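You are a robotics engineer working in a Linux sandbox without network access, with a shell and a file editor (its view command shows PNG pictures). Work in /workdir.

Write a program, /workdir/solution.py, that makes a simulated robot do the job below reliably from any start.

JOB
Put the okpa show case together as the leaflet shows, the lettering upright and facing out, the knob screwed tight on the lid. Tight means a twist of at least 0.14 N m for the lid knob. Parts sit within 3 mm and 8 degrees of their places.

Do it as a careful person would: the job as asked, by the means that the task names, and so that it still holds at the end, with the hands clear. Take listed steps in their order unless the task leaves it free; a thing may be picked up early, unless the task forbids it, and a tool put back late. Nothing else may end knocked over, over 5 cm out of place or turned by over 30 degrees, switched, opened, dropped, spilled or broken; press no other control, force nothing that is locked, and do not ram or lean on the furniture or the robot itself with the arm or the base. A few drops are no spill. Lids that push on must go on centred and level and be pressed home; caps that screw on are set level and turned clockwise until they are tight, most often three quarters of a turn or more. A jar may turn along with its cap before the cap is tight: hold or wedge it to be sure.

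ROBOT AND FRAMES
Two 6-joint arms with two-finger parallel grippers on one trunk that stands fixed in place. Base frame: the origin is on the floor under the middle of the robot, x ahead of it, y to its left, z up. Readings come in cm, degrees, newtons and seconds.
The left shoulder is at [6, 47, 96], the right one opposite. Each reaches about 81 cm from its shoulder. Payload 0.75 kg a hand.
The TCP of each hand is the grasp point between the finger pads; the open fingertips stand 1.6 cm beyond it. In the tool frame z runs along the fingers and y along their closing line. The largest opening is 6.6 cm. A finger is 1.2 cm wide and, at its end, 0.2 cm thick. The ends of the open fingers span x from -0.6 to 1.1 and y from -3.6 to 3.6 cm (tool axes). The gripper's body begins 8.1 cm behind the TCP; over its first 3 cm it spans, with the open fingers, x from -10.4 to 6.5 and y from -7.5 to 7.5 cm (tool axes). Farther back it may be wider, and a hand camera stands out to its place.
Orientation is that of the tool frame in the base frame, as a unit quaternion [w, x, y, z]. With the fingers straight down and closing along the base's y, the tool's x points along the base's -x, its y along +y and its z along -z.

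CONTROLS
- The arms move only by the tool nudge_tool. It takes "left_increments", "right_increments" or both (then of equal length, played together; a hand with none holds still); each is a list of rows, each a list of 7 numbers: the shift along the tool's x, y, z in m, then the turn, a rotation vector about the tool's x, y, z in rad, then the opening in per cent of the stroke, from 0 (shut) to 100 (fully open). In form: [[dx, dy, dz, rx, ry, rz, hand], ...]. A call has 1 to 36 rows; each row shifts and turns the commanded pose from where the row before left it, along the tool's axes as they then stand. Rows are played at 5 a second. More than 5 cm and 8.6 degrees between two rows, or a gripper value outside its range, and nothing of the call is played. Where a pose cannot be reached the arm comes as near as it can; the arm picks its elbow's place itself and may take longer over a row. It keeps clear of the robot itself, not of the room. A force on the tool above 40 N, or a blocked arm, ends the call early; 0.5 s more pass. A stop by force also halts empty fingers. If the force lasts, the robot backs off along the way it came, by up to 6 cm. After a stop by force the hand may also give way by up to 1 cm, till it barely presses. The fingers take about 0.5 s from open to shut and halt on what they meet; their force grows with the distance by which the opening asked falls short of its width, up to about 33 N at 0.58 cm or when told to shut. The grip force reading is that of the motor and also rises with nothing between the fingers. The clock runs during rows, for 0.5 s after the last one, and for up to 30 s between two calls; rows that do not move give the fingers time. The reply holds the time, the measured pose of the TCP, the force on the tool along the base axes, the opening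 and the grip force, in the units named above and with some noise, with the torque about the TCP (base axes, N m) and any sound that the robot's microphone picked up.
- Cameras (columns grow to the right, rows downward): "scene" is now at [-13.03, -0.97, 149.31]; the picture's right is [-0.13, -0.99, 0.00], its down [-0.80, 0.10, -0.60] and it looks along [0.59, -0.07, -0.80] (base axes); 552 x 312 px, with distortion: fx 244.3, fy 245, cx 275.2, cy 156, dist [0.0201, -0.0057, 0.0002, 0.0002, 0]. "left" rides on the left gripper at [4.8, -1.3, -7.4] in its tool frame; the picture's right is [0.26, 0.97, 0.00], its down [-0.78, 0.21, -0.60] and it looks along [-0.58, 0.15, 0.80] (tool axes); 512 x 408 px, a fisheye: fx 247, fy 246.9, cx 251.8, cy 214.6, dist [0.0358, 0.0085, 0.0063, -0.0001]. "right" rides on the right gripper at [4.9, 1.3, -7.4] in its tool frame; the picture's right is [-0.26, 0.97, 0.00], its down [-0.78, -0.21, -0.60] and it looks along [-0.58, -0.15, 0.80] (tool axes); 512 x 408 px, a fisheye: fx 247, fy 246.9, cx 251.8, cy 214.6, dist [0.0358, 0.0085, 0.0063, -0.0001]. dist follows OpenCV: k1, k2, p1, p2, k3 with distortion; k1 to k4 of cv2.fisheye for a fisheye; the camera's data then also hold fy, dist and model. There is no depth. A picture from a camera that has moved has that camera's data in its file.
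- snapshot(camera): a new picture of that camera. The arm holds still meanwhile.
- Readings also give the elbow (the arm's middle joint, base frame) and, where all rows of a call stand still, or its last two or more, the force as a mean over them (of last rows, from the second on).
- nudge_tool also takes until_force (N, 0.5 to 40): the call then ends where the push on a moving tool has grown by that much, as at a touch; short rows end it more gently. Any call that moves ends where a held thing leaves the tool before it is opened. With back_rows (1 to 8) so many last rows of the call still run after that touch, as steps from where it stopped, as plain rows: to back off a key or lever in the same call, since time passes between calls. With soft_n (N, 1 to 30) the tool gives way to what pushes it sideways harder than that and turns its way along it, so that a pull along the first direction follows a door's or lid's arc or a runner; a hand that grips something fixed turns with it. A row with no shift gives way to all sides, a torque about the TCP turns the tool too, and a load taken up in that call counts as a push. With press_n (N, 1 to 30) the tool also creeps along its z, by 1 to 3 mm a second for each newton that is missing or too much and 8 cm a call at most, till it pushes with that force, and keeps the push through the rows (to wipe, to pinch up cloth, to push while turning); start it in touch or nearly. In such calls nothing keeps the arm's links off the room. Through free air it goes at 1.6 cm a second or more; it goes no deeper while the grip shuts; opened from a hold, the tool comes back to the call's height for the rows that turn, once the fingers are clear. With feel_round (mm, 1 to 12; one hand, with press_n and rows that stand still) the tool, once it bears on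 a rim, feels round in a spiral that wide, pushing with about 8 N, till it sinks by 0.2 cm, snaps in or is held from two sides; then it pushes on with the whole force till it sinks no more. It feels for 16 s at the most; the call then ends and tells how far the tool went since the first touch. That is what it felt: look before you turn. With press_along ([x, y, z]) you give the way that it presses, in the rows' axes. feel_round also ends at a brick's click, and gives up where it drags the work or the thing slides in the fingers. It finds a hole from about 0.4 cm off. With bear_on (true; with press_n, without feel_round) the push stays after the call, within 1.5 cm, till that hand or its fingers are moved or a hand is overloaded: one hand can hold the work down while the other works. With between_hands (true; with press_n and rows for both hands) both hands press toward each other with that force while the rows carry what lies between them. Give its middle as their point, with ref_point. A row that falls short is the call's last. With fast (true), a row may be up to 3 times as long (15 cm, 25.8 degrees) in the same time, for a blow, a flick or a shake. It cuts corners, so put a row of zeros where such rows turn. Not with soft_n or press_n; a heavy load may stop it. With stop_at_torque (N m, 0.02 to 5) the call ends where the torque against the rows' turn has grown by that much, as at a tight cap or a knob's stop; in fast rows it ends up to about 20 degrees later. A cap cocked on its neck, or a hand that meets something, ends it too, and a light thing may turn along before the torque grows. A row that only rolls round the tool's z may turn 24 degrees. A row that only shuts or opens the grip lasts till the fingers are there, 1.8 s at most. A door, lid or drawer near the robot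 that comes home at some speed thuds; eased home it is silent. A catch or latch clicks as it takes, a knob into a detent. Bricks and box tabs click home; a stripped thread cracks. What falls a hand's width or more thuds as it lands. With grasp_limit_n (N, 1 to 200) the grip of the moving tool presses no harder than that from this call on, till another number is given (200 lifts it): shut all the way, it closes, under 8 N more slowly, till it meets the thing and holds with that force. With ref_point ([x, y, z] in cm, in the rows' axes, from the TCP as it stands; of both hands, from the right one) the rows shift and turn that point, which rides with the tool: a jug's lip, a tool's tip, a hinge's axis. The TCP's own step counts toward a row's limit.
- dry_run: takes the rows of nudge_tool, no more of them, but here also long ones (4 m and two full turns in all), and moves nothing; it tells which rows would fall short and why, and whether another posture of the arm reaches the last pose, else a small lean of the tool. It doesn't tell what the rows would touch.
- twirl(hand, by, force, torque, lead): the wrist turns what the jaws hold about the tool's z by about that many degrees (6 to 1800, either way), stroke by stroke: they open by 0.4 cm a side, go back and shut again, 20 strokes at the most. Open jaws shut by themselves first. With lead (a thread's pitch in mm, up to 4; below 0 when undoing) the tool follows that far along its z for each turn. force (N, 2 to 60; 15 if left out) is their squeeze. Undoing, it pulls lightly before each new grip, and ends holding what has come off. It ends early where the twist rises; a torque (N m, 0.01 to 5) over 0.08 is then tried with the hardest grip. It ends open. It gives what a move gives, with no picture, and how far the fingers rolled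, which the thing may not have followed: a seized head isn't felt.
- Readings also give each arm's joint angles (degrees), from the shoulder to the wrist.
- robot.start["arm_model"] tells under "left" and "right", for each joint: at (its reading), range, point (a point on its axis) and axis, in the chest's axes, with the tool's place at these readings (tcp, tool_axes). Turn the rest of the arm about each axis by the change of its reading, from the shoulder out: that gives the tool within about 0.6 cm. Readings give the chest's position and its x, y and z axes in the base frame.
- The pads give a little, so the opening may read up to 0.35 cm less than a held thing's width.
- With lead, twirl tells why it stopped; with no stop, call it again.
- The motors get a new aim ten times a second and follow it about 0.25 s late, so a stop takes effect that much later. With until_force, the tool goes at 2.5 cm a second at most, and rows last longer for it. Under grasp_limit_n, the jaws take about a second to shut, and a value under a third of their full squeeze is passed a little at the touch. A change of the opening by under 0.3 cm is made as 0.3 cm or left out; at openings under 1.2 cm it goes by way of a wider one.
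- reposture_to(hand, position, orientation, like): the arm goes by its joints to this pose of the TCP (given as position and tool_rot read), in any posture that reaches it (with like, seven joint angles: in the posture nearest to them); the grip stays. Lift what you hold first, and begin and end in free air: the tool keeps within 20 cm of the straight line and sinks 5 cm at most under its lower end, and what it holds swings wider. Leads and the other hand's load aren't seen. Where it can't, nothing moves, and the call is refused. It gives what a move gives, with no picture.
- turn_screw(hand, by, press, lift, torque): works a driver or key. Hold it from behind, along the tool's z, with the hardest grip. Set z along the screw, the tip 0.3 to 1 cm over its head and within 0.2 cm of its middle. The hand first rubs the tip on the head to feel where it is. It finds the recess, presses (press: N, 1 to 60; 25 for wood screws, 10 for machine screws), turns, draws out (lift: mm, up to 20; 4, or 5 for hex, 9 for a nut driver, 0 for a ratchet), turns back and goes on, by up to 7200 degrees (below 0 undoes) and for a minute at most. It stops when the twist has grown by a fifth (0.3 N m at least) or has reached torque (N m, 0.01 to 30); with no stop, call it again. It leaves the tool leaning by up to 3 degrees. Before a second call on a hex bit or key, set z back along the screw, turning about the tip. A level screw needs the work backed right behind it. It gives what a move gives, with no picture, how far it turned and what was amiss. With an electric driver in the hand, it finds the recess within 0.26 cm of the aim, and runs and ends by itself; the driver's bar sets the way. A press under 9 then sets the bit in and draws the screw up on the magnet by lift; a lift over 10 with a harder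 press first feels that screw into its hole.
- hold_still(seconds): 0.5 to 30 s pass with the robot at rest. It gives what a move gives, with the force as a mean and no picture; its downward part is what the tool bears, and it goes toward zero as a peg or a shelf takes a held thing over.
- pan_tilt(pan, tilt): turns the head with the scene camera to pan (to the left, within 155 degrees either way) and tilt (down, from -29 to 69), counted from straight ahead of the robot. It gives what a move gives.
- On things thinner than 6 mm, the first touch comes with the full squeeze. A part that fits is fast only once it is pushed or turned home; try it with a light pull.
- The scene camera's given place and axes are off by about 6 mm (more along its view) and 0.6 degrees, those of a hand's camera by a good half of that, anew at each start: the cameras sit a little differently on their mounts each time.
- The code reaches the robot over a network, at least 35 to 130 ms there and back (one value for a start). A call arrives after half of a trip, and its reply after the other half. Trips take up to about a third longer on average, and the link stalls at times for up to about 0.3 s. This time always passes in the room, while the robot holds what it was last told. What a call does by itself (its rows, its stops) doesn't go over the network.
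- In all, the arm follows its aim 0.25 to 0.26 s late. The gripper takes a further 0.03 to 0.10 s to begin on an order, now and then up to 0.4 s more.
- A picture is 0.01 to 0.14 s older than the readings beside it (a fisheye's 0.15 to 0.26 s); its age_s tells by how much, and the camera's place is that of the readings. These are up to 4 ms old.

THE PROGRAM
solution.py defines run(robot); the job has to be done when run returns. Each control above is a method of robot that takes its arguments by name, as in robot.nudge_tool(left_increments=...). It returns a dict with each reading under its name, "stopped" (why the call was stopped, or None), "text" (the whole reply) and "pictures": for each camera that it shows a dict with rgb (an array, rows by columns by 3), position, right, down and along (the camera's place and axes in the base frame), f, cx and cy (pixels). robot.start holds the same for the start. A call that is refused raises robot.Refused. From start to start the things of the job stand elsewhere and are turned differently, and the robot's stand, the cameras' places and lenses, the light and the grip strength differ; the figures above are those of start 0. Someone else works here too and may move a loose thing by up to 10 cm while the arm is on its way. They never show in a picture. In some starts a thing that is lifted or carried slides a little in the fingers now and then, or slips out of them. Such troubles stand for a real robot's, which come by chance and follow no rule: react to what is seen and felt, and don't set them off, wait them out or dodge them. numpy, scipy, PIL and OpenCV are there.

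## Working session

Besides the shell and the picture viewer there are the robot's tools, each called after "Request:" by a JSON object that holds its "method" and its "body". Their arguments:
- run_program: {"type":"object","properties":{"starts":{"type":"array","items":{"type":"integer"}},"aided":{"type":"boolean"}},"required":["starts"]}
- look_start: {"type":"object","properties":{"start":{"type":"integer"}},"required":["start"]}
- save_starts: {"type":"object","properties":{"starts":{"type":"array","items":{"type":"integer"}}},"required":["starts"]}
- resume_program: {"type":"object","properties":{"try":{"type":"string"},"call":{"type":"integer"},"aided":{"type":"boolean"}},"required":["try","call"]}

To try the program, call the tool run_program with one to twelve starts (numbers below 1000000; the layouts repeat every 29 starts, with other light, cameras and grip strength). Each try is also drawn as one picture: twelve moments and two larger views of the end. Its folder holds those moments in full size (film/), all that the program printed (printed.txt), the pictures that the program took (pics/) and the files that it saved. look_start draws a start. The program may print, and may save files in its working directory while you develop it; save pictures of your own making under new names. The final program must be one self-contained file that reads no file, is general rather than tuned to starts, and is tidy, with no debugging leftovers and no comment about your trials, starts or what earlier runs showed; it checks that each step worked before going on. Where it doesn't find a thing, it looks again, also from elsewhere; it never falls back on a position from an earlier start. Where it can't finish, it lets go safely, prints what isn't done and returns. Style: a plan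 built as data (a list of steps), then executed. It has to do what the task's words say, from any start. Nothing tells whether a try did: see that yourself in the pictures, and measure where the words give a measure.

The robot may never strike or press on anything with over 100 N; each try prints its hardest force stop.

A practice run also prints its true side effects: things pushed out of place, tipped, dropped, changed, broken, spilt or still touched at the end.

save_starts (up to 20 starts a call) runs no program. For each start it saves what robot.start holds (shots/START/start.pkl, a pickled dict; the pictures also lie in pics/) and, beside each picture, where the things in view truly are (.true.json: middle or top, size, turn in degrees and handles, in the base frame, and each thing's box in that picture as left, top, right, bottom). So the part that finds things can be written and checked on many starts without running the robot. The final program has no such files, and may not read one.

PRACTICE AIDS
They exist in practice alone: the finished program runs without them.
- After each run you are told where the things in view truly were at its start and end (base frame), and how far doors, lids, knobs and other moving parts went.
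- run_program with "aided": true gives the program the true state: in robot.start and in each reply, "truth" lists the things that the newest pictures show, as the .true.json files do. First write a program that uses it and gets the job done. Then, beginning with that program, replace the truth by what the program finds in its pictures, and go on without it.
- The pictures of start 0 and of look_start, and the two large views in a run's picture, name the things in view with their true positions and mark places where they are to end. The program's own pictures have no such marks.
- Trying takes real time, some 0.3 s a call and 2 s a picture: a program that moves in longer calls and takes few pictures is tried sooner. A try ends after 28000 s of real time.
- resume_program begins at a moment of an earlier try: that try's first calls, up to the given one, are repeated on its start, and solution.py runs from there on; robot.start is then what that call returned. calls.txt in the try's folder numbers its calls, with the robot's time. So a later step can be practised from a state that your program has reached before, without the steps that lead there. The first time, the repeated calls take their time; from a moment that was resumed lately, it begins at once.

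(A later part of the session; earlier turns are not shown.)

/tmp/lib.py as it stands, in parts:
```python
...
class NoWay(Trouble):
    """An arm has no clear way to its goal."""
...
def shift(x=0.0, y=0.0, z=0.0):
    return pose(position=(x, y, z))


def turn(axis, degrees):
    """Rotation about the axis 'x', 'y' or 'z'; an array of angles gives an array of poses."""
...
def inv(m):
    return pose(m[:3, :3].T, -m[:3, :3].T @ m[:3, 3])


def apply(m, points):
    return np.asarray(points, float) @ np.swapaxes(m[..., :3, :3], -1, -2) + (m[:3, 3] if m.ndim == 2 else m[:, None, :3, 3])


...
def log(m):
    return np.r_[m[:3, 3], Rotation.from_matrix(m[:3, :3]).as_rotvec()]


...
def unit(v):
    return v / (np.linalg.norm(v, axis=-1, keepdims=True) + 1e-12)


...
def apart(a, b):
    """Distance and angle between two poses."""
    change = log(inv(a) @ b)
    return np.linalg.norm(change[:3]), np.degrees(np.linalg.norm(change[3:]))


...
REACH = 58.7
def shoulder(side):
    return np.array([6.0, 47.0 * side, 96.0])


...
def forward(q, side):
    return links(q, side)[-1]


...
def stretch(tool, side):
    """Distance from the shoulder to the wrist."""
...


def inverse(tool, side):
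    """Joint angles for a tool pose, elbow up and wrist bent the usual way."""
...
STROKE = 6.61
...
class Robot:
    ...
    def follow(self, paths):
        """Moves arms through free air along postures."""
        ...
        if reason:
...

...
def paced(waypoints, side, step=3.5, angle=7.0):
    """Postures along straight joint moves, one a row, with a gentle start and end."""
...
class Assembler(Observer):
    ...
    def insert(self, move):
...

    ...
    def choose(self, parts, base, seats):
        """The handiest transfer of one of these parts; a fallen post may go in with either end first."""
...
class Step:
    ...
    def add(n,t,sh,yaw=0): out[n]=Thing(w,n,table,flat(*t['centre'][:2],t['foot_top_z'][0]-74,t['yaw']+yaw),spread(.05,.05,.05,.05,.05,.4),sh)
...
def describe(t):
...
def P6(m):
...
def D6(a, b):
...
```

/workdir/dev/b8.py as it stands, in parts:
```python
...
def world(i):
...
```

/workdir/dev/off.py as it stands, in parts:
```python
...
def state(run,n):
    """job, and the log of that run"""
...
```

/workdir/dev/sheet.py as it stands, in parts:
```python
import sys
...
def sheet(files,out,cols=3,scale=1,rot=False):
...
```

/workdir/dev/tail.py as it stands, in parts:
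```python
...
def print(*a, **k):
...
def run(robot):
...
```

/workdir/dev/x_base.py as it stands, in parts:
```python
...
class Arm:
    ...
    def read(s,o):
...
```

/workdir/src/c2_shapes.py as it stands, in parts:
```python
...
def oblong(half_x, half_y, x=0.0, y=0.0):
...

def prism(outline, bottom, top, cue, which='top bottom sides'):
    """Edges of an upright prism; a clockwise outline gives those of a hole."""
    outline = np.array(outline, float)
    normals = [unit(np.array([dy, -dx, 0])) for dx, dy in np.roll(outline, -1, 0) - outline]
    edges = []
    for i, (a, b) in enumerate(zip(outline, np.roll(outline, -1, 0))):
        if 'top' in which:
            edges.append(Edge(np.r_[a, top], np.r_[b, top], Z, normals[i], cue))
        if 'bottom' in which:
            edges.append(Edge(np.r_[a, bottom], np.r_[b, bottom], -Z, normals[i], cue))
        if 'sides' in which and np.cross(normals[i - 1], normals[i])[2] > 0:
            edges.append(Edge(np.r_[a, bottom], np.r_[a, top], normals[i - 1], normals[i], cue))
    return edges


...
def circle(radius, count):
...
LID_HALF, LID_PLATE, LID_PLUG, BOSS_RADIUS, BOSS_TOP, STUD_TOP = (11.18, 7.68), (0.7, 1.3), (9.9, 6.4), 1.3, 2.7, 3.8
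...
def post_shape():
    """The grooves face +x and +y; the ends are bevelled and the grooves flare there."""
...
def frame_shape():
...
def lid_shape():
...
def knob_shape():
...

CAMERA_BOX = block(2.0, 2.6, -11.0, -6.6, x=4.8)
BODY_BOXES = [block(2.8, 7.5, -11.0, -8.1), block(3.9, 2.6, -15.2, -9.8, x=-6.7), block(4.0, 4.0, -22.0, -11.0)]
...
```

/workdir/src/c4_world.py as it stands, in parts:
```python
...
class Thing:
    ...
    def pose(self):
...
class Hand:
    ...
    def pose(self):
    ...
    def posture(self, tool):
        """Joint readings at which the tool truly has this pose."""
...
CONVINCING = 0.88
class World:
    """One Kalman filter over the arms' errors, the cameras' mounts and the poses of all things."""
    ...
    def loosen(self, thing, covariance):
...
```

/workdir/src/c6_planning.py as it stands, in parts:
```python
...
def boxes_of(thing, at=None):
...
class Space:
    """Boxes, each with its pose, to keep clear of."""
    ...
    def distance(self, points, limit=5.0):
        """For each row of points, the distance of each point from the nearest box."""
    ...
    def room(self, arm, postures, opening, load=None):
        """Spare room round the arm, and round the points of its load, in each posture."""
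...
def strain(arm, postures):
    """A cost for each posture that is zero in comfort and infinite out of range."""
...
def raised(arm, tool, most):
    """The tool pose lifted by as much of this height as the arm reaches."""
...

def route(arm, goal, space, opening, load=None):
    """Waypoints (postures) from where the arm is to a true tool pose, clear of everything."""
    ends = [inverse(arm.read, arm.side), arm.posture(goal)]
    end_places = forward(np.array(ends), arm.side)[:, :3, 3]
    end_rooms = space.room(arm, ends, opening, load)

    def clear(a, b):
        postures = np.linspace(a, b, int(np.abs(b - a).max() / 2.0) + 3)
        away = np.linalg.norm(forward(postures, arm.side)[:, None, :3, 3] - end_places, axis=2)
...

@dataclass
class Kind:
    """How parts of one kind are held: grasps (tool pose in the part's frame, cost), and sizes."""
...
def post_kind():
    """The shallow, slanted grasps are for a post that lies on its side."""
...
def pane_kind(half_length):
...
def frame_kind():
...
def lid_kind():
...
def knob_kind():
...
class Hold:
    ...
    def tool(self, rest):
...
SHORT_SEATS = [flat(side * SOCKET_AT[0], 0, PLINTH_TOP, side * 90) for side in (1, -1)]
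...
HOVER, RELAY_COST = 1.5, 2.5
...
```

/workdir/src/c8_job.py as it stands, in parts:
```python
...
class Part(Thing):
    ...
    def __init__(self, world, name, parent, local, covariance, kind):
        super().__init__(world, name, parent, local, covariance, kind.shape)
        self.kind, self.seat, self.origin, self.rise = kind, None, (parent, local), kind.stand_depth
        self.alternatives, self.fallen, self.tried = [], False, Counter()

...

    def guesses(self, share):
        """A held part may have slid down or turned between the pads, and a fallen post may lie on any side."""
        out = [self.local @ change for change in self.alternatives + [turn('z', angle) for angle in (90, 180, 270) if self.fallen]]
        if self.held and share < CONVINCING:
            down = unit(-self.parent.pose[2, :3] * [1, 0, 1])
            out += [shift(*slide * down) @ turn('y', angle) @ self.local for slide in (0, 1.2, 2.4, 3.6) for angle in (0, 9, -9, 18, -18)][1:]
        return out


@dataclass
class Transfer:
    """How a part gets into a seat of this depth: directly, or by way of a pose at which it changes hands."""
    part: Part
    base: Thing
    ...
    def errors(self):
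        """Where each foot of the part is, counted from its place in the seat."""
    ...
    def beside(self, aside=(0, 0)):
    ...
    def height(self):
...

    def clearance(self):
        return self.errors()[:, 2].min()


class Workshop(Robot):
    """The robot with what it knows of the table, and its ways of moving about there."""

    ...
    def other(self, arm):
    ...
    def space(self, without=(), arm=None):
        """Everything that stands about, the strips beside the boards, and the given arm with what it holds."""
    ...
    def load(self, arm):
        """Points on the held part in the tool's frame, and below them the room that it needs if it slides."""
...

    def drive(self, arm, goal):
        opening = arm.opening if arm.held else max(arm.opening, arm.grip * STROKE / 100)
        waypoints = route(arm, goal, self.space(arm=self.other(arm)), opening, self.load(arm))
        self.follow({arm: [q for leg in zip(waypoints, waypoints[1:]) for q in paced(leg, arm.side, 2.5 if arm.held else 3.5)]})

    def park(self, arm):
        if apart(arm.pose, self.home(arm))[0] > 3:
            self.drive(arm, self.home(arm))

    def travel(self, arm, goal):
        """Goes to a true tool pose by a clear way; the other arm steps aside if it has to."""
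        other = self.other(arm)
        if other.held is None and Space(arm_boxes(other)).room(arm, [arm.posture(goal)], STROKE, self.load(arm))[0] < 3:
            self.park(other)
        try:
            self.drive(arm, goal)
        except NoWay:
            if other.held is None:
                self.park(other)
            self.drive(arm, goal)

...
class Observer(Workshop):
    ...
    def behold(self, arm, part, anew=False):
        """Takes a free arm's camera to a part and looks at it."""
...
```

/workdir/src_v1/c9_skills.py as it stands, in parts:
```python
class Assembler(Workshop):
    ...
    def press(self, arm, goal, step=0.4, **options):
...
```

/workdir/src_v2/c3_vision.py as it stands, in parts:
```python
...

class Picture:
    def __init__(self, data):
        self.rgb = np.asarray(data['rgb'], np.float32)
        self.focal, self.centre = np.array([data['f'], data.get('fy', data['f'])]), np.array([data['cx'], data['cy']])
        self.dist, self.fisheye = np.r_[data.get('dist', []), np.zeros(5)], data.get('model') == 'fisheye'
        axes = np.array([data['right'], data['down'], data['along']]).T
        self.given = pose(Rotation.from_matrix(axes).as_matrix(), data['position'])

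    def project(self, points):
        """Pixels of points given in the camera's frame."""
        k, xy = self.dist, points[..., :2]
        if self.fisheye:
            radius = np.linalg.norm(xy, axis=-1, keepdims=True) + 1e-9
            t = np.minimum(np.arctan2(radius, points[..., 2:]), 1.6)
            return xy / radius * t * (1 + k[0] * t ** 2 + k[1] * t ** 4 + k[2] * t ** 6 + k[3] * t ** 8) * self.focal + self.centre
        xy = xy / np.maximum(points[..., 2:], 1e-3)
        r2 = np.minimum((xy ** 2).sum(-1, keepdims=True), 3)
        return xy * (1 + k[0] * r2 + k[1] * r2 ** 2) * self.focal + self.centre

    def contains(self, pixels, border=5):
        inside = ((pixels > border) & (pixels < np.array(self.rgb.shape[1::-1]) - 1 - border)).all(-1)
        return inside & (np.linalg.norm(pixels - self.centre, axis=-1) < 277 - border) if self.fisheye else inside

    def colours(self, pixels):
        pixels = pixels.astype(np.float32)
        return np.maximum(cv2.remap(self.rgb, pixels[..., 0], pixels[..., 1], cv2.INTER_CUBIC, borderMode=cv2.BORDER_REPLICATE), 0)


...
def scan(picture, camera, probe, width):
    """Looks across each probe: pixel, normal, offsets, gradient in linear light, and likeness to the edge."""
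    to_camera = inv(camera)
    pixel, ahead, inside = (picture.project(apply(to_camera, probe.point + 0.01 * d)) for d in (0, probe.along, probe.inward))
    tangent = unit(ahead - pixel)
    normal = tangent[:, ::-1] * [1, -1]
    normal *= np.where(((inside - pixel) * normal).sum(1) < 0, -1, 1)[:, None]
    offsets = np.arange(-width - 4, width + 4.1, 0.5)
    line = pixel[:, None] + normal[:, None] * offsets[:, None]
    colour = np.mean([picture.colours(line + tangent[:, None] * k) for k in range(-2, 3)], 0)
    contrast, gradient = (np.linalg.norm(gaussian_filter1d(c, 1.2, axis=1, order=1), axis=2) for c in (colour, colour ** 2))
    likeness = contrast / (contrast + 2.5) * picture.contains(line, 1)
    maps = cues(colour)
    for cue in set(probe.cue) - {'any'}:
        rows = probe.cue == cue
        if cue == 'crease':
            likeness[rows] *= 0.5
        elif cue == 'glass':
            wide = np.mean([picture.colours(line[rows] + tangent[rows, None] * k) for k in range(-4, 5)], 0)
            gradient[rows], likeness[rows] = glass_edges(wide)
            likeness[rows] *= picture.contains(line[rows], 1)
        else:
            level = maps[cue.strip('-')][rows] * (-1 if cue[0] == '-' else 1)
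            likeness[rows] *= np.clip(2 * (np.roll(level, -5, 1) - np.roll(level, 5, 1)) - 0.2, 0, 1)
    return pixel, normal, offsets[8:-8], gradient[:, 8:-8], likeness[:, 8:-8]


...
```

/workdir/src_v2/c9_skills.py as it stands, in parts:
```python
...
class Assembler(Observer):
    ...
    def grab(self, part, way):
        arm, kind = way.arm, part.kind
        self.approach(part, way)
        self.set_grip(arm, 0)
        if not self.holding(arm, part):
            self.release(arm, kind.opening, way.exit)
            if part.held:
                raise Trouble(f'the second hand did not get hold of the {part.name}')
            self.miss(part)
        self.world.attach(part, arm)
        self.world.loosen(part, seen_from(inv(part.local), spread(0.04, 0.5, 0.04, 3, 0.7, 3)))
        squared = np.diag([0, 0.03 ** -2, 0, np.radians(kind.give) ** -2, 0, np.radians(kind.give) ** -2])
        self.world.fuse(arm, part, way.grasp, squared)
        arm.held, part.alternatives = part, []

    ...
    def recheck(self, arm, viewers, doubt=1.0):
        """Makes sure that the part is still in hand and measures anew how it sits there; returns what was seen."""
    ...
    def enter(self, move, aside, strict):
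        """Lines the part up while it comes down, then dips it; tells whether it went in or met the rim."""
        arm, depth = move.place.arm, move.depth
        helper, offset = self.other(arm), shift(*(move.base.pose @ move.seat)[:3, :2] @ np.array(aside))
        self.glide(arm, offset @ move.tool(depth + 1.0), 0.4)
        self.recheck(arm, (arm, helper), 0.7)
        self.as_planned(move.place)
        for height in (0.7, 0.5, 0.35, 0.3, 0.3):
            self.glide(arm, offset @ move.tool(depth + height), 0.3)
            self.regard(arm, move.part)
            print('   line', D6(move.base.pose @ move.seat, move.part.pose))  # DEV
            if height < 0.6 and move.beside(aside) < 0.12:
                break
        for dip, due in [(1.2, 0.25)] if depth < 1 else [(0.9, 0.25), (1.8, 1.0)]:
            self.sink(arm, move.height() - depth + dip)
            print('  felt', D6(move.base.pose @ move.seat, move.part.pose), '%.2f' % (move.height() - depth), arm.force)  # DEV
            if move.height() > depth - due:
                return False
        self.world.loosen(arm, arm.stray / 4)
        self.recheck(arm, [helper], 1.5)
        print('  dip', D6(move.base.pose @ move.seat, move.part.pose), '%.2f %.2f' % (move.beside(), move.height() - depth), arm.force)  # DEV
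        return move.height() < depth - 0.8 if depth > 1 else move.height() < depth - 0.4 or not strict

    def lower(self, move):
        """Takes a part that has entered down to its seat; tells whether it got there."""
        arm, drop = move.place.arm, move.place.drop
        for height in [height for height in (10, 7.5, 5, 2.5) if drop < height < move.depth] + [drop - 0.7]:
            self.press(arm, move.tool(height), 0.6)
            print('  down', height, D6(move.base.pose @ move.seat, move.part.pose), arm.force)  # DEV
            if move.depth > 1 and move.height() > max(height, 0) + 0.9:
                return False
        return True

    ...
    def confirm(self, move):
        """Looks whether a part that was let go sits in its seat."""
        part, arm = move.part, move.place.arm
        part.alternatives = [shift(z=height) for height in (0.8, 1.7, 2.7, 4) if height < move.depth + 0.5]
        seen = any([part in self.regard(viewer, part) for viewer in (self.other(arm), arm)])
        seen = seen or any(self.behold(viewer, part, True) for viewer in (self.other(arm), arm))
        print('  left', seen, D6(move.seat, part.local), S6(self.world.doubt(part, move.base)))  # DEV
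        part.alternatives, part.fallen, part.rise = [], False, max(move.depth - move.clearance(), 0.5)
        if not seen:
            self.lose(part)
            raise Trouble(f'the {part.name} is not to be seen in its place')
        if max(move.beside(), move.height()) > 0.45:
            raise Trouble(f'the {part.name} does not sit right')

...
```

View /workdir/pics/a.png

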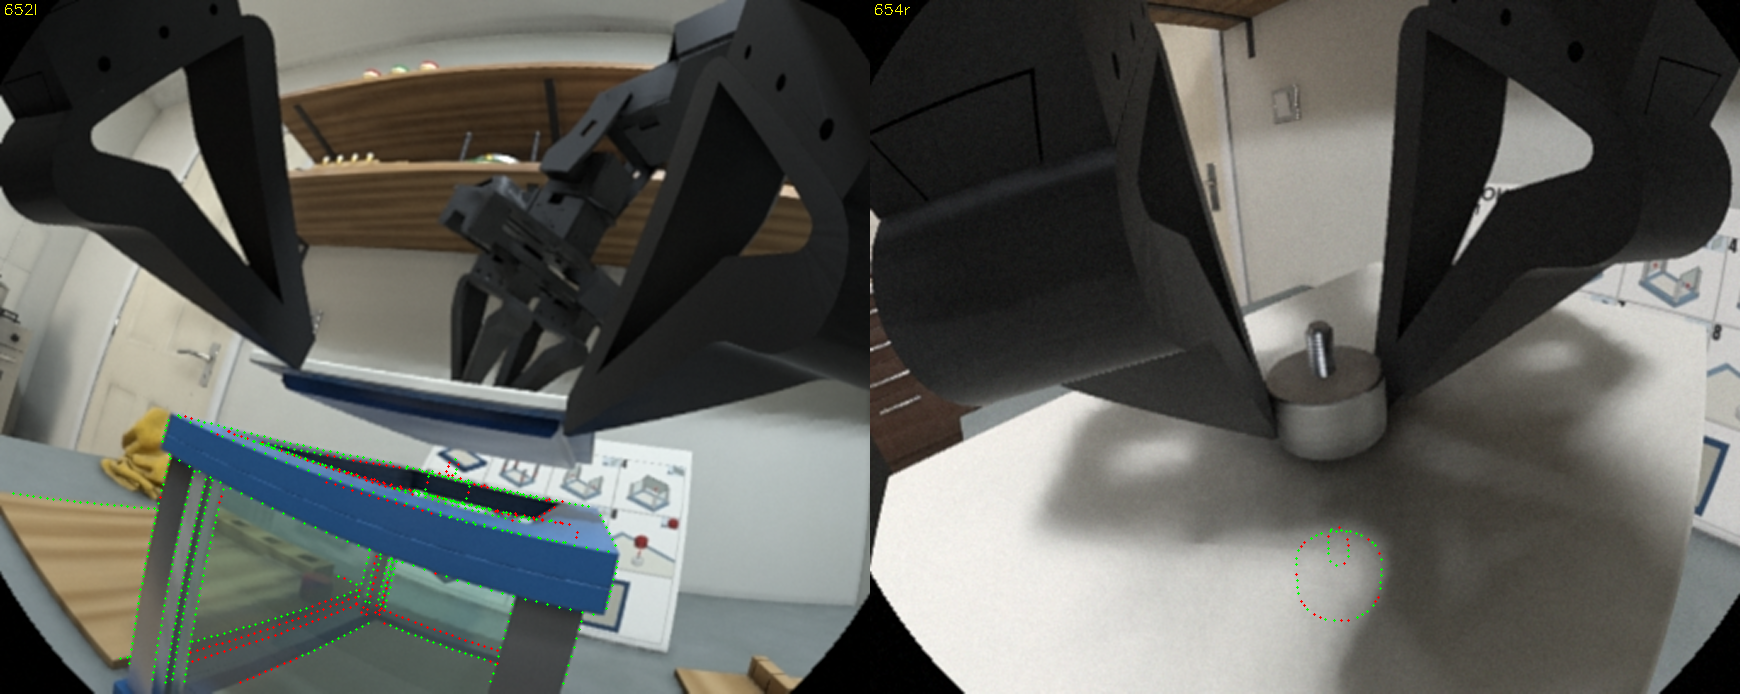

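```bash
cd /workdir; export OMP_NUM_THREADS=1; cat > dev/rec.py <<'EOF'
"""rec.py SRC RUNDIR: exact replay, records the match calls in /tmp/m_RUN.pkl"""
import sys,glob,pickle,os,types
os.chdir('/workdir');src,run=sys.argv[1:3]
code=''.join(open(f).read() for f in sorted(glob.glob(src+'/c*.py'))+['dev/common.py','dev/tail.py'])
m=types.ModuleType('lib');sys.modules['lib']=m;exec(compile(code,'lib','exec'),m.__dict__)
LOG=pickle.load(open(f'runs/{run}/log.pkl','rb'))['log']
class End(BaseException): pass
class Ref(Exception): pass
class L:
    Refused=Ref;start=LOG[0][2];n=0
    def __getattr__(s,name):
        def f(**k):
            L.n+=1
            if L.n>=len(LOG) or LOG[L.n][0]!=name: raise End()
            return LOG[L.n][2]
        return f
REC=[];old=m.World.measure;om=m.match;cur={}
def measure(self,picture,camera,thing,local,slack=0.0):
    cur.update(name=thing.name,held=isinstance(thing.parent,m.Arm),own=thing.parent is camera.parent,wide=not isinstance(slack,float),same=local is thing.local,parent=thing.parent.name);return old(self,picture,camera,thing,local,slack)
def match(picture,shape,guess,cov,solids):
    r=om(picture,shape,guess,cov,solids)
    if r is not None and cur['same']:
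        n=L.n
        while LOG[n][0]!='snapshot': n-=1
        REC.append(dict(cur,n=n,cam=LOG[n][1]['camera'],edges=len(shape.edges),guess=guess,cov=cov,solids=solids,camera=r.camera,share=r.share,good=r.good,count=r.found.sum()))
    return r
m.World.measure=measure;m.match=match;m.checkpoint=lambda j:None
os.makedirs('/tmp/rp_'+run,exist_ok=True);os.chdir('/tmp/rp_'+run);pd=pickle.dump;pickle.dump=lambda *a:None
try: m.run(L())
except End: pass
pd(REC,open(f'/tmp/m_{run}.pkl','wb'));print(run,L.n,len(LOG),len(REC))
EOF
(python3 dev/rec.py src_v2 014_start19; python3 dev/rec.py src_v2 014_start26) > /tmp/r1.txt 2>&1 &
(python3 dev/rec.py src_v2 014_start8; python3 dev/rec.py src_v2 014_start21) > /tmp/r2.txt 2>&1 &
sleep 5; cat /tmp/r1.txt /tmp/r2.txt; sed -n 185,215p runs/014_start26/dev.txt | cut -c1-170
```

```text
  at grasp [ 0.03 -0.04 -0.01 -0.01 -0.02 -0.07] [0.24 0.16 0.12 0.53 0.11 0.52]
   see 347 r pane board 0.29 10 False
  in hand moved [-0.04  0.    0.02 -0.   -0.01 -0.  ] [0.23 0.03 0.19 0.7  1.66 0.58] 0.2
slide in short pane 2: no clear way for the right arm
TROUBLE 347 ['fit', 'carry_out', 'bring', 'travel', 'drive', 'route']
short pane    cost 0.3 seat [-11.5   0. ] | r tilt 10 at [ 3.   0.  10.5] c0.0 c0.3 d0
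slide in short pane 2: no clear way for the right arm
TROUBLE 348 ['fit', 'carry_out', 'bring', 'travel', 'drive', 'route']
short pane    cost 0.8 seat [11.  0.] | r tilt 10 at [ 3.   0.  10.5] c0.0 c0.8 d0
   see 352 r pane board 0.26 9 False
  in hand moved [-0.03 -0.    0.01 -0.2  -0.73  0.1 ] [0.14 0.04 0.17 0.78 0.46 0.6 ] 0.2
   see 355 r pane board 0.26 9 False
  in hand moved [ 0.05 -0.   -0.    0.31 -0.3   0.24] [0.12 0.04 0.14 0.51 0.47 0.51] 0.2
   see 358 r pane board 0.26 9 False
   line [ 0.18 -0.07  2.64 -0.26 -0.1   0.03]
   see 360 r pane board 0.27 9 False
   line [ 0.06 -0.12  2.59 -0.19 -0.19  0.18]
   see 362 r pane board 0.26 9 False
   line [ 0.05 -0.15  2.49 -0.11 -0.21 -0.01]
   see 364 r pane board 0.26 9 False
   line [ 0.05  0.07  2.54  0.26 -0.08 -0.05]
  felt [ 0.07  0.35  1.82  0.99  0.06 -0.24] -0.27 [1.6 1.7 0.7]
  felt [ 0.12  0.36  0.35  0.97  0.02 -0.46] -1.75 [2.  0.9 1. ]
  in hand moved [ 0.03 -0.   -0.07  0.33  0.56  0.01] [0.16 0.04 0.17 0.56 0.72 0.64] 0.2
  dip [-0.11  0.26  0.3   0.63  0.6  -0.29] 0.30 -1.72 [2.  0.9 1. ]
  down -0.7 [-0.11  0.26 -0.09  0.86  0.29 -0.17] [-2.3  0.   6.4]
   wide 373 r post board same 0.92 [ 0.44 -0.    0.33  0.23 -0.01 -0.44]
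   see 373 r top frame 0.68 17 False
  left True [-0.09  0.06 -0.14 -0.65 -0.39  0.84] [0.08 0.1  0.09 0.76 0.76 0.8 ]
Not done: slide in short pane 2; slide in the plain long pane; slide in the lettered pane, lettering outward; set the top frame on the posts; lay the lid in the frame; se
```

```bash
cd /workdir; export OMP_NUM_THREADS=1; python3 - <<'EOF'
p='src/c6_planning.py';s=open(p).read()
a=s.index('def route(');b=s.index('@dataclass\nclass Kind')
s=s[:a]+'''def vias(arm, tool):
    """Postures near a tool pose: higher, nearer to the shoulder or the robot, and aside in the plane of the pads."""
    ways = [unit(way * [1, 1, 0]) for way in (shoulder(arm.side) - tool[:3, 3], -X, np.cross(tool[:3, 1], Z), np.cross(Z, tool[:3, 1]))]
    moves = [up * Z for up in (5, 10, 17)] + [up * Z + far * way for up in (0, 4, 10, 17) for far in (6, 13, 20) for way in ways]
    return [arm.posture(shift(*move) @ tool) for move in moves if stretch(shift(*move) @ tool, arm.side) < REACH + 0.7]


def route(arm, goal, space, opening, load, margin):
    """Waypoints (postures) from where the arm is to a true tool pose, clear of everything by up to this margin."""
    ends = [inverse(arm.read, arm.side), arm.posture(goal)]
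    end_places = forward(np.array(ends), arm.side)[:, :3, 3]
    end_rooms = space.room(arm, ends, opening, load)

    def clear(postures):
        away = np.linalg.norm(forward(postures, arm.side)[:, None, :3, 3] - end_places, axis=2)
        need = np.minimum(margin, (np.minimum(0.8 * end_rooms, end_rooms - 0.15) + 0.06 * margin * away).min(1))
        return space.room(arm, postures, opening, load) >= need

    def passable(a, b):
        postures = np.linspace(a, b, int(np.abs(b - a).max() / 2.0) + 3)
        return clear(postures[1::5]).all() and clear(postures).all()

    if passable(*ends):
        return ends
    random = np.random.default_rng(1)
    loose = [ends[0] + (ends[1] - ends[0]) * random.uniform(0, 1, 6) + random.normal([0, -12, 5, 0, 0, 0], [14, 14, 16, 15, 18, 15])
             for _ in range(60)]
    nodes = np.array(vias(arm, arm.pose) + vias(arm, goal) + loose)
    nodes = np.vstack([ends, nodes[np.isfinite(strain(arm, nodes)) & clear(nodes)]])
    length = np.linalg.norm((nodes[:, None] - nodes) * [1, 1, 0.7, 0.3, 0.4, 0.2], axis=2) + 6
    length[0, 1], checked = np.inf, set()
    for _ in range(1500):
        previous = dijkstra(length, indices=0, return_predecessors=True)[1]
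        if previous[1] < 0:
            break
        path = [1]
        while path[0] != 0:
            path.insert(0, previous[path[0]])
        legs = list(zip(path, path[1:]))
        for leg in legs[-1:] + legs[:-1]:
            if leg not in checked and not passable(*nodes[list(leg)]):
                length[leg] = np.inf
                break
            checked.add(leg)
        else:
            return list(nodes[path])
    raise NoWay(f'no clear way for the {arm.name} arm')


'''+s[b:]
open(p,'w').write(s)
p='src/c8_job.py';s=open(p).read()
s=s.replace('''    def drive(self, arm, goal):
        opening = arm.opening if arm.held else max(arm.opening, arm.grip * STROKE / 100)
        waypoints = route(arm, goal, self.space(arm=self.other(arm)), opening, self.load(arm))
''','''    def drive(self, arm, goal):
        opening = arm.opening if arm.held else max(arm.opening, arm.grip * STROKE / 100)
        problem = arm, goal, self.space(arm=self.other(arm)), opening, self.load(arm)
        try:
            waypoints = route(*problem, 2.5)
        except NoWay:
            waypoints = route(*problem, 1.0)
''')
open(p,'w').write(s)
EOF
cat > dev/k2.py <<'EOF'
import sys,time;sys.path.insert(0,'/workdir/dev')
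from off import *
j,lg=state('014_start26',347);part=j.right.held
for k in (j.parts):k.kind.shares={}
mv=j.choose([part],j.plinth,[SHORT_SEATS[1]@turn('z',a) for a in(0,180)]);print(describe(mv));arm=j.right
goal=raised(arm,mv.tool(mv.depth+HOVER),2.);sp=j.space(arm=j.left)
print(P6(arm.pose),stretch(arm.pose,-1),sp.room(arm,[inverse(arm.read,-1),arm.posture(goal)],arm.opening,j.load(arm)))
for mg in(2.5,1.):
    t=time.time()
    try: w=route(arm,goal,sp,arm.opening,j.load(arm),mg);print([P6(forward(q,-1))[:3] for q in w])
    except NoWay as e: print(e)
    print(time.time()-t)
EOF
python3 dev/k2.py
```

```text
short pane    cost 0.3 seat [-11.5   0. ] | r tilt 10 at [ 3.   0.  10.5] c0.0 c0.3 d0
[  59.92  -25.58   90.62 -179.83    9.96  -79.65] 59.13589272738303 [1.64 1.87]
no clear way for the right arm
0.3865475654602051
[array([ 59.33, -26.62,  90.47]), array([ 50.75, -21.64, 107.7 ]), array([ 35.11,  -5.56, 104.09])]
0.12053227424621582
```

```bash
cd /workdir; export OMP_NUM_THREADS=1; python3 - <<'EOF'
p='src/c6_planning.py';s=open(p).read()
s=s.replace('''to a true tool pose, clear of everything by up to this margin."""''','''to a true tool pose, clear of everything by up to this margin, or None."""''')
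s=s.replace('''            return list(nodes[path])
    raise NoWay(f'no clear way for the {arm.name} arm')
''','''            return list(nodes[path])
    return None
''')
open(p,'w').write(s)
p='src/c8_job.py';s=open(p).read()
a=s.index('    def drive(self');b=s.index('    def park(self')
s=s[:a]+'''    def drive(self, arm, goal, margins=(2.5, 1.0)):
        opening, space = arm.opening if arm.held else max(arm.opening, arm.grip * STROKE / 100), self.space(arm=self.other(arm))
        waypoints = next(filter(None, (route(arm, goal, space, opening, self.load(arm), margin) for margin in margins)), None)
        if waypoints is None:
            raise NoWay(f'no clear way for the {arm.name} arm')
        self.follow({arm: [q for leg in zip(waypoints, waypoints[1:]) for q in paced(leg, arm.side, 2.5 if arm.held else 3.5)]})

'''+s[b:]
s=s.replace('''        try:
            self.drive(arm, goal)
        except NoWay:''','''        try:
            self.drive(arm, goal, (2.5,))
        except NoWay:''')
a=s.index('    def guesses(self');b=s.index('@dataclass\nclass Transfer')
s=s[:a]+'''    def guesses(self, share):
        """A held part may have slid down or turned between the pads, and a fallen post may lie on any side."""
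        out = [self.local @ change for change in self.alternatives + [turn('z', angle) for angle in (90, 180, 270) if self.fallen]]
        if self.held and share < CONVINCING:
            down, body = unit(-self.parent.pose[2, :3] * [1, 0, 1]), Space(boxes_of(self, np.eye(4)))
            starts = [shift(*slide * down) @ self.gripped for slide in np.arange(0, 5, 1.2)]
            starts += [self.local] * int(min(apart(start, self.local)[1] for start in starts) > 6)
            out += [turn('y', angle) @ start for start in starts for angle in (0, 9, -9, 18, -18)
                    if body.distance(apply(inv(start), [[[0.35, 0, 1.3]]]))[0, 0] < 0.1]
        return out


'''+s[b:]
s=s.replace("self.alternatives, self.fallen, self.tried = [], False, Counter()","self.alternatives, self.fallen, self.gripped, self.tried = [], False, None, Counter()")
s=s.replace('''    def clearance(self):
        return self.errors()[:, 2].min()
''','''    def clearance(self):
        return self.errors()[:, 2].min()

    def astray(self):
        return max(self.beside(), self.height())
''')
open(p,'w').write(s)
p='src/c9_skills.py';s=open(p).read()
s=s.replace("arm.held, part.alternatives = part, []","arm.held, part.gripped, part.alternatives = part, part.local, []")
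a=s.index("        for dip, due in [(1.2");b=s.index('    def lower(self')
s=s[:a]+'''        for dip, felt, seen in [(1.2, 0.25, 0.4 if strict else -1)] if depth < 1 else [(0.9, 0.25, 0.3), (1.8, 1.0, 0.8)]:
            self.press(arm, shift(z=depth - dip - move.height()) @ arm.pose if dip > 1.5 else offset @ move.tool(depth - dip), 0.3)
            print('  felt', D6(move.base.pose @ move.seat, move.part.pose), '%.2f' % (move.height() - depth), arm.force)  # DEV
            if move.height() > depth - felt:
                return False
            self.world.loosen(arm, arm.stray / 4)
            self.recheck(arm, [helper], 1.5)
            print('  dip', D6(move.base.pose @ move.seat, move.part.pose), '%.2f %.2f' % (move.beside(), move.height() - depth), arm.force)  # DEV
            if move.height() > depth - seen:
                return False
        return True

'''+s[b:]
s=s.replace('''        seen = seen or any(self.behold(viewer, part, True) for viewer in (self.other(arm), arm))
''','''        for viewer in (self.other(arm), arm):
            if not seen or move.astray() > 0.4:
                seen = self.behold(viewer, part, True) or seen
''')
s=s.replace("if max(move.beside(), move.height()) > 0.45:","if move.astray() > (0.7 if part in self.panes else 0.45):")
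open(p,'w').write(s)
EOF
cat > /tmp/t.py <<'EOF'
import sys;sys.path.insert(0,'/workdir/dev')
from off import *
for k in (post_kind(),pane_kind(7.4),frame_kind(),lid_kind(),knob_kind()):
    body=Space([(np.eye(4),b) for b in k.shape.boxes])
    d=np.array([body.distance(apply(g,[[[.35,0,1.3]]]))[0,0] for g,_ in k.grasps]);print(len(d),np.percentile(d,[0,50,90,100]))
EOF
python3 /tmp/t.py; cat /tmp/r1.txt /tmp/r2.txt
```

```text
268 [-1.   -0.57  0.22  0.34]
412 [-0.15 -0.15 -0.15 -0.15]
280 [-0.81 -0.71 -0.56 -0.56]
264 [-0.68 -0.61 -0.51 -0.39]
220 [-0.98 -0.86 -0.79 -0.71]
```

```bash
cd /workdir; export OMP_NUM_THREADS=1; sed -i 's/if body.distance(apply(inv(start), \[\[\[0.35, 0, 1.3\]\]\]))\[0, 0\] < 0.1\]/if body.distance(apply(inv(start), PAD[None])).min() < 0.1]/' src/c8_job.py; sed -i 's/^CAMERA_BOX = /PAD = np.array([[0.35, 0, -0.5], [0.35, 0, 0.4], [0.35, 0, 1.3]])\nCAMERA_BOX = /' src/c2_shapes.py; grep -n PAD src/*.py; sleep 420; cat /tmp/r1.txt /tmp/r2.txt
```

```text
src/c2_shapes.py:178:PAD = np.array([[0.35, 0, -0.5], [0.35, 0, 0.4], [0.35, 0, 1.3]])
src/c8_job.py:35:                    if body.distance(apply(inv(start), PAD[None])).min() < 0.1]
123 stand post 1 in the pl - the post does not go in
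390 slide in short pane 1 - the pane board is not where it was
396 slide in short pane 1 - the pane board is not where it was
402 slide in short pane 1 - the pane board is not where it was
461 slide in short pane 2 - the pane board is not where it was
656 lay the lid in the fra - the lid has shifted in the fingers
658 lay the lid in the fra - no clear way for the right arm
659 lay the lid in the fra - no clear way for the right arm
664 lay the lid in the fra - no clear way for the left arm
672 lay the lid in the fra - the lid has shifted in the fingers
700 lay the lid in the fra - the lid does not sit right
823 set the knob on the st - the knob has shifted in the fingers
014_start19 924 925 2095
279 slide in short pane 2 - the pane board is not where it was
351 slide in the plain lon - the plain pane has shifted in the fingers
443 slide in the lettered  - the lettered pane has shifted in the fingers
558 set the knob on the st - the knob has shifted in the fingers
014_start8 646 647 1454
353 slide in the plain lon - the plain pane does not sit right
014_start21 657 658 1384
```

```bash
cd /workdir; export OMP_NUM_THREADS=1; cat > dev/k3.py <<'EOF'
import sys;sys.path.insert(0,'/workdir/dev')
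from off import *
for run in ('014_start19','014_start8','014_start21','014_start26'):
    lg=pickle.load(open(f'runs/{run}/log.pkl','rb'))['log'];G={}
    for n,k,o in lg[::3]:
        if n=='snapshot':
            c=k['camera'];rgb=o['pictures'][c]['rgb'].astype(np.float32)
            g=np.linalg.norm(gaussian_filter1d(cv2.blur(rgb,(1,5))[::8],.6,axis=1,order=1),axis=2)/2
            G.setdefault(c,[]).append([np.percentile(g,25),np.median(g),rgb.mean()])
    for c,v in G.items(): print(run,c,np.percentile(v,[5,50,95],axis=0).T.round(2).tolist())
EOF
python3 dev/k3.py
```

```text
014_start19 scene [[0.47, 0.48, 0.48], [0.84, 0.84, 0.85], [114.12, 114.45, 114.71]]
014_start19 left [[0.17, 0.18, 0.21], [0.31, 0.38, 0.45], [73.0, 92.62, 115.15]]
014_start19 right [[0.34, 0.37, 0.39], [0.6, 0.67, 0.76], [63.33, 84.79, 94.15]]
014_start8 scene [[0.39, 0.39, 0.4], [0.69, 0.7, 0.71], [105.65, 105.77, 105.96]]
014_start8 left [[0.28, 0.31, 0.32], [0.5, 0.56, 0.63], [64.28, 76.68, 85.13]]
014_start8 right [[0.34, 0.38, 0.41], [0.61, 0.71, 0.78], [67.7, 86.08, 103.31]]
014_start21 scene [[0.29, 0.29, 0.29], [0.57, 0.58, 0.58], [126.84, 127.18, 127.51]]
014_start21 left [[0.2, 0.24, 0.26], [0.38, 0.48, 0.55], [75.9, 92.65, 107.84]]
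014_start21 right [[0.18, 0.22, 0.24], [0.34, 0.46, 0.52], [84.65, 99.92, 119.1]]
014_start26 scene [[0.26, 0.27, 0.27], [0.49, 0.49, 0.5], [114.61, 114.69, 114.79]]
014_start26 left [[0.39, 0.42, 0.44], [0.67, 0.76, 0.82], [77.06, 86.53, 100.32]]
014_start26 right [[0.24, 0.25, 0.27], [0.45, 0.48, 0.55], [67.23, 81.18, 88.92]]
```

```bash
cd /workdir; export OMP_NUM_THREADS=1; python3 - <<'EOF'
p='src/c3_vision.py';s=open(p).read()
s=s.replace('''data['position'])

    def project''','''data['position'])
        self.grain = np.percentile(np.linalg.norm(gaussian_filter1d(cv2.blur(self.rgb, (1, 5))[::8], 0.6, axis=1, order=1), axis=2), 25) / 2

    def project''')
s=s.replace('''    likeness = contrast / (contrast + 2.5) * picture.contains(line, 1)
''','''    contrast = np.maximum(contrast - GRAIN * picture.grain, 0)
    likeness = contrast / (contrast + 2.5) * picture.contains(line, 1)
''')
s=s.replace("class Picture:","GRAIN = 1.5\n\n\nclass Picture:")
open(p,'w').write(s)
EOF
cat > dev/k4.py <<'EOF'
"""regression of match on recorded calls"""
import sys;sys.path.insert(0,'/workdir/dev')
from off import *
import collections
def shapes(): return {'post':post_shape(),'lid':lid_shape(),'knob':knob_shape(),'top frame':frame_shape()}
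def cases(runs,names,most=25):
    for run in runs:
        lg=pickle.load(open(f'runs/{run}/log.pkl','rb'))['log'];R=pickle.load(open(f'/tmp/m_{run}.pkl','rb'));by=collections.defaultdict(list)
        for r in R:
            if r['name'] in names and not r['wide'] and not(run=='014_start19' and r['name']=='lid' and 653<r['n']<705): by[r['name'],'own' if r['own'] else 'held' if r['held'] else 'scene' if r['cam']=='scene' else 'rest'].append(r)
        for k,v in by.items():
            for r in v[::max(1,len(v)//most)]: yield run,k,r,Picture(lg[r['n']][2]['pictures'][r['cam']])
if __name__=='__main__':
    SH=shapes();out=collections.defaultdict(list);rng=np.random.default_rng(0)
    for run,k,r,pic in cases(sys.argv[1:],SH,12):
        row=[];a=rng.uniform(0,6.28);off=shift(3*np.cos(a),3*np.sin(a),0)
        for g in(0,1.5,2.5):
            lib.GRAIN=g
            for guess in(r['guess'],r['guess']@off):
                m=match(pic,SH[k[0]],guess,r['cov'],r['solids']);row.append(np.nan if m is None else m.share)
        out[k].append(row)
    for k,v in sorted(out.items()): v=np.array(v);print(k,len(v),'true p10/p50',np.nanpercentile(v[:,::2],[10,50],axis=0).T.round(2).tolist(),'false p50/p90',np.nanpercentile(v[:,1::2],[50,90],axis=0).T.round(2).tolist())
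EOF
cat /tmp/r1.txt | tail -1; time python3 dev/k4.py 014_start19 014_start8 014_start21
```

```text
014_start26 375 376 872
('knob', 'held') 23 true p10/p50 [[0.41, 0.81], [0.41, 0.81], [0.41, 0.81]] false p50/p90 [[0.0, 0.01], [0.0, 0.01], [0.0, 0.01]]
('knob', 'own') 31 true p10/p50 [[0.48, 0.71], [0.48, 0.7], [0.47, 0.7]] false p50/p90 [[0.0, 0.03], [0.0, 0.03], [0.0, 0.03]]
('knob', 'rest') 45 true p10/p50 [[0.57, 0.75], [0.56, 0.76], [0.57, 0.75]] false p50/p90 [[0.0, 0.05], [0.0, 0.05], [0.0, 0.07]]
('lid', 'held') 15 true p10/p50 [[0.46, 0.57], [0.46, 0.58], [0.46, 0.57]] false p50/p90 [[0.2, 0.52], [0.19, 0.52], [0.18, 0.52]]
('lid', 'own') 27 true p10/p50 [[0.83, 0.86], [0.82, 0.86], [0.81, 0.85]] false p50/p90 [[0.28, 0.43], [0.19, 0.33], [0.14, 0.27]]
('lid', 'rest') 39 true p10/p50 [[0.54, 0.79], [0.52, 0.79], [0.5, 0.79]] false p50/p90 [[0.16, 0.45], [0.13, 0.42], [0.12, 0.4]]
('lid', 'scene') 43 true p10/p50 [[0.93, 0.99], [0.93, 0.99], [0.93, 0.99]] false p50/p90 [[0.25, 0.55], [0.24, 0.54], [0.24, 0.53]]
('post', 'held') 57 true p10/p50 [[0.77, 0.95], [0.76, 0.95], [0.75, 0.95]] false p50/p90 [[0.42, 0.63], [0.32, 0.56], [0.27, 0.53]]
('post', 'own') 43 true p10/p50 [[0.81, 0.88], [0.8, 0.87], [0.79, 0.87]] false p50/p90 [[0.29, 0.46], [0.18, 0.31], [0.14, 0.29]]
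('post', 'rest') 48 true p10/p50 [[0.78, 0.9], [0.78, 0.89], [0.77, 0.88]] false p50/p90 [[0.4, 0.64], [0.33, 0.6], [0.3, 0.58]]
('top frame', 'held') 10 true p10/p50 [[0.74, 0.92], [0.74, 0.92], [0.74, 0.9]] false p50/p90 [[0.13, 0.36], [0.11, 0.35], [0.1, 0.35]]
('top frame', 'own') 21 true p10/p50 [[0.91, 0.95], [0.91, 0.95], [0.91, 0.95]] false p50/p90 [[0.09, 0.35], [0.09, 0.35], [0.09, 0.35]]
('top frame', 'rest') 39 true p10/p50 [[0.53, 0.94], [0.53, 0.94], [0.52, 0.94]] false p50/p90 [[0.07, 0.54], [0.07, 0.54], [0.07, 0.54]]
('top frame', 'scene') 43 true p10/p50 [[0.95, 1.0], [0.95, 1.0], [0.95, 1.0]] false p50/p90 [[0.24, 0.72], [0.23, 0.72], [0.23, 0.71]]
real	1m22.417s
user	1m22.078s
sys	0m0.316s
```

```bash
cd /workdir; export OMP_NUM_THREADS=1; python3 - <<'EOF'
p='src/c3_vision.py';s=open(p).read()
s=s.replace("GRAIN = 1.5\n\n\n","").replace("contrast - GRAIN * picture.grain","contrast - picture.grain").replace("axis=2), 25) / 2\n","axis=2), 25) * 1.25\n")
open(p,'w').write(s)
EOF
cat > dev/k5.py <<'EOF'
import sys;sys.path.insert(0,'/workdir/dev')
from k4 import *
def mk(cue,plug):
    s=lid_shape();e=[replace(x,outline=cue) if x.outline=='light' else x for x in s.edges]
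    if plug: e+=prism(oblong(*LID_PLUG),0,LID_PLATE[0],'any','bottom sides')
    return replace(s,edges=e)
V=[mk('light',0),mk('any',0),mk('any',1),mk('light',1)];out=collections.defaultdict(list);rng=np.random.default_rng(0);ims=[]
for run,k,r,pic in cases(['014_start19','014_start8','014_start21'],['lid'],12):
    row=[];a=rng.uniform(0,6.28);off=shift(3*np.cos(a),3*np.sin(a),0)
    for i,sh in enumerate(V):
        for guess in(r['guess'],r['guess']@off):
            m=match(pic,sh,guess,r['cov'],r['solids']);row.append(np.nan if m is None else m.share)
            if i==2 and guess is r['guess'] and k[1]=='held' and m is not None:
                img=cv2.resize(pic.rgb.astype(np.uint8),None,fx=2,fy=2,interpolation=cv2.INTER_CUBIC);U=(pic.project(apply(inv(m.camera),m.probe.point))+.5)*2-.5
                for u,g in zip(U,m.found): cv2.circle(img,(int(u[0]+.5),int(u[1]+.5)),1,(0,255,0) if g else (255,0,0),-1)
                c=np.clip(U.mean(0).astype(int),[300,200],[724,616]);ims.append(img[c[1]-200:c[1]+200,c[0]-300:c[0]+300][::-1,::-1].copy())
    out[k].append(row)
for k,v in sorted(out.items()): v=np.array(v);print(k,len(v),'true p10/p50',np.nanpercentile(v[:,::2],[10,50],axis=0).T.round(2).tolist(),'false p50/p90',np.nanpercentile(v[:,1::2],[50,90],axis=0).T.round(2).tolist())
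sheet(ims[::max(1,len(ims)//6)][:6],'pics/a.png',3,1)
EOF
python3 dev/k5.py
```

```text
('lid', 'held') 15 true p10/p50 [[0.46, 0.57], [0.52, 0.76], [0.66, 0.79], [0.47, 0.66]] false p50/p90 [[0.24, 0.34], [0.34, 0.62], [0.3, 0.65], [0.24, 0.31]]
('lid', 'own') 27 true p10/p50 [[0.81, 0.85], [0.87, 0.92], [0.87, 0.92], [0.81, 0.85]] false p50/p90 [[0.12, 0.26], [0.18, 0.32], [0.18, 0.32], [0.12, 0.26]]
('lid', 'rest') 39 true p10/p50 [[0.5, 0.79], [0.59, 0.8], [0.5, 0.8], [0.45, 0.79]] false p50/p90 [[0.15, 0.32], [0.3, 0.48], [0.3, 0.48], [0.13, 0.32]]
('lid', 'scene') 43 true p10/p50 [[0.93, 0.99], [0.93, 0.99], [0.93, 0.99], [0.93, 0.99]] false p50/p90 [[0.3, 0.63], [0.46, 0.71], [0.46, 0.71], [0.3, 0.63]]
```

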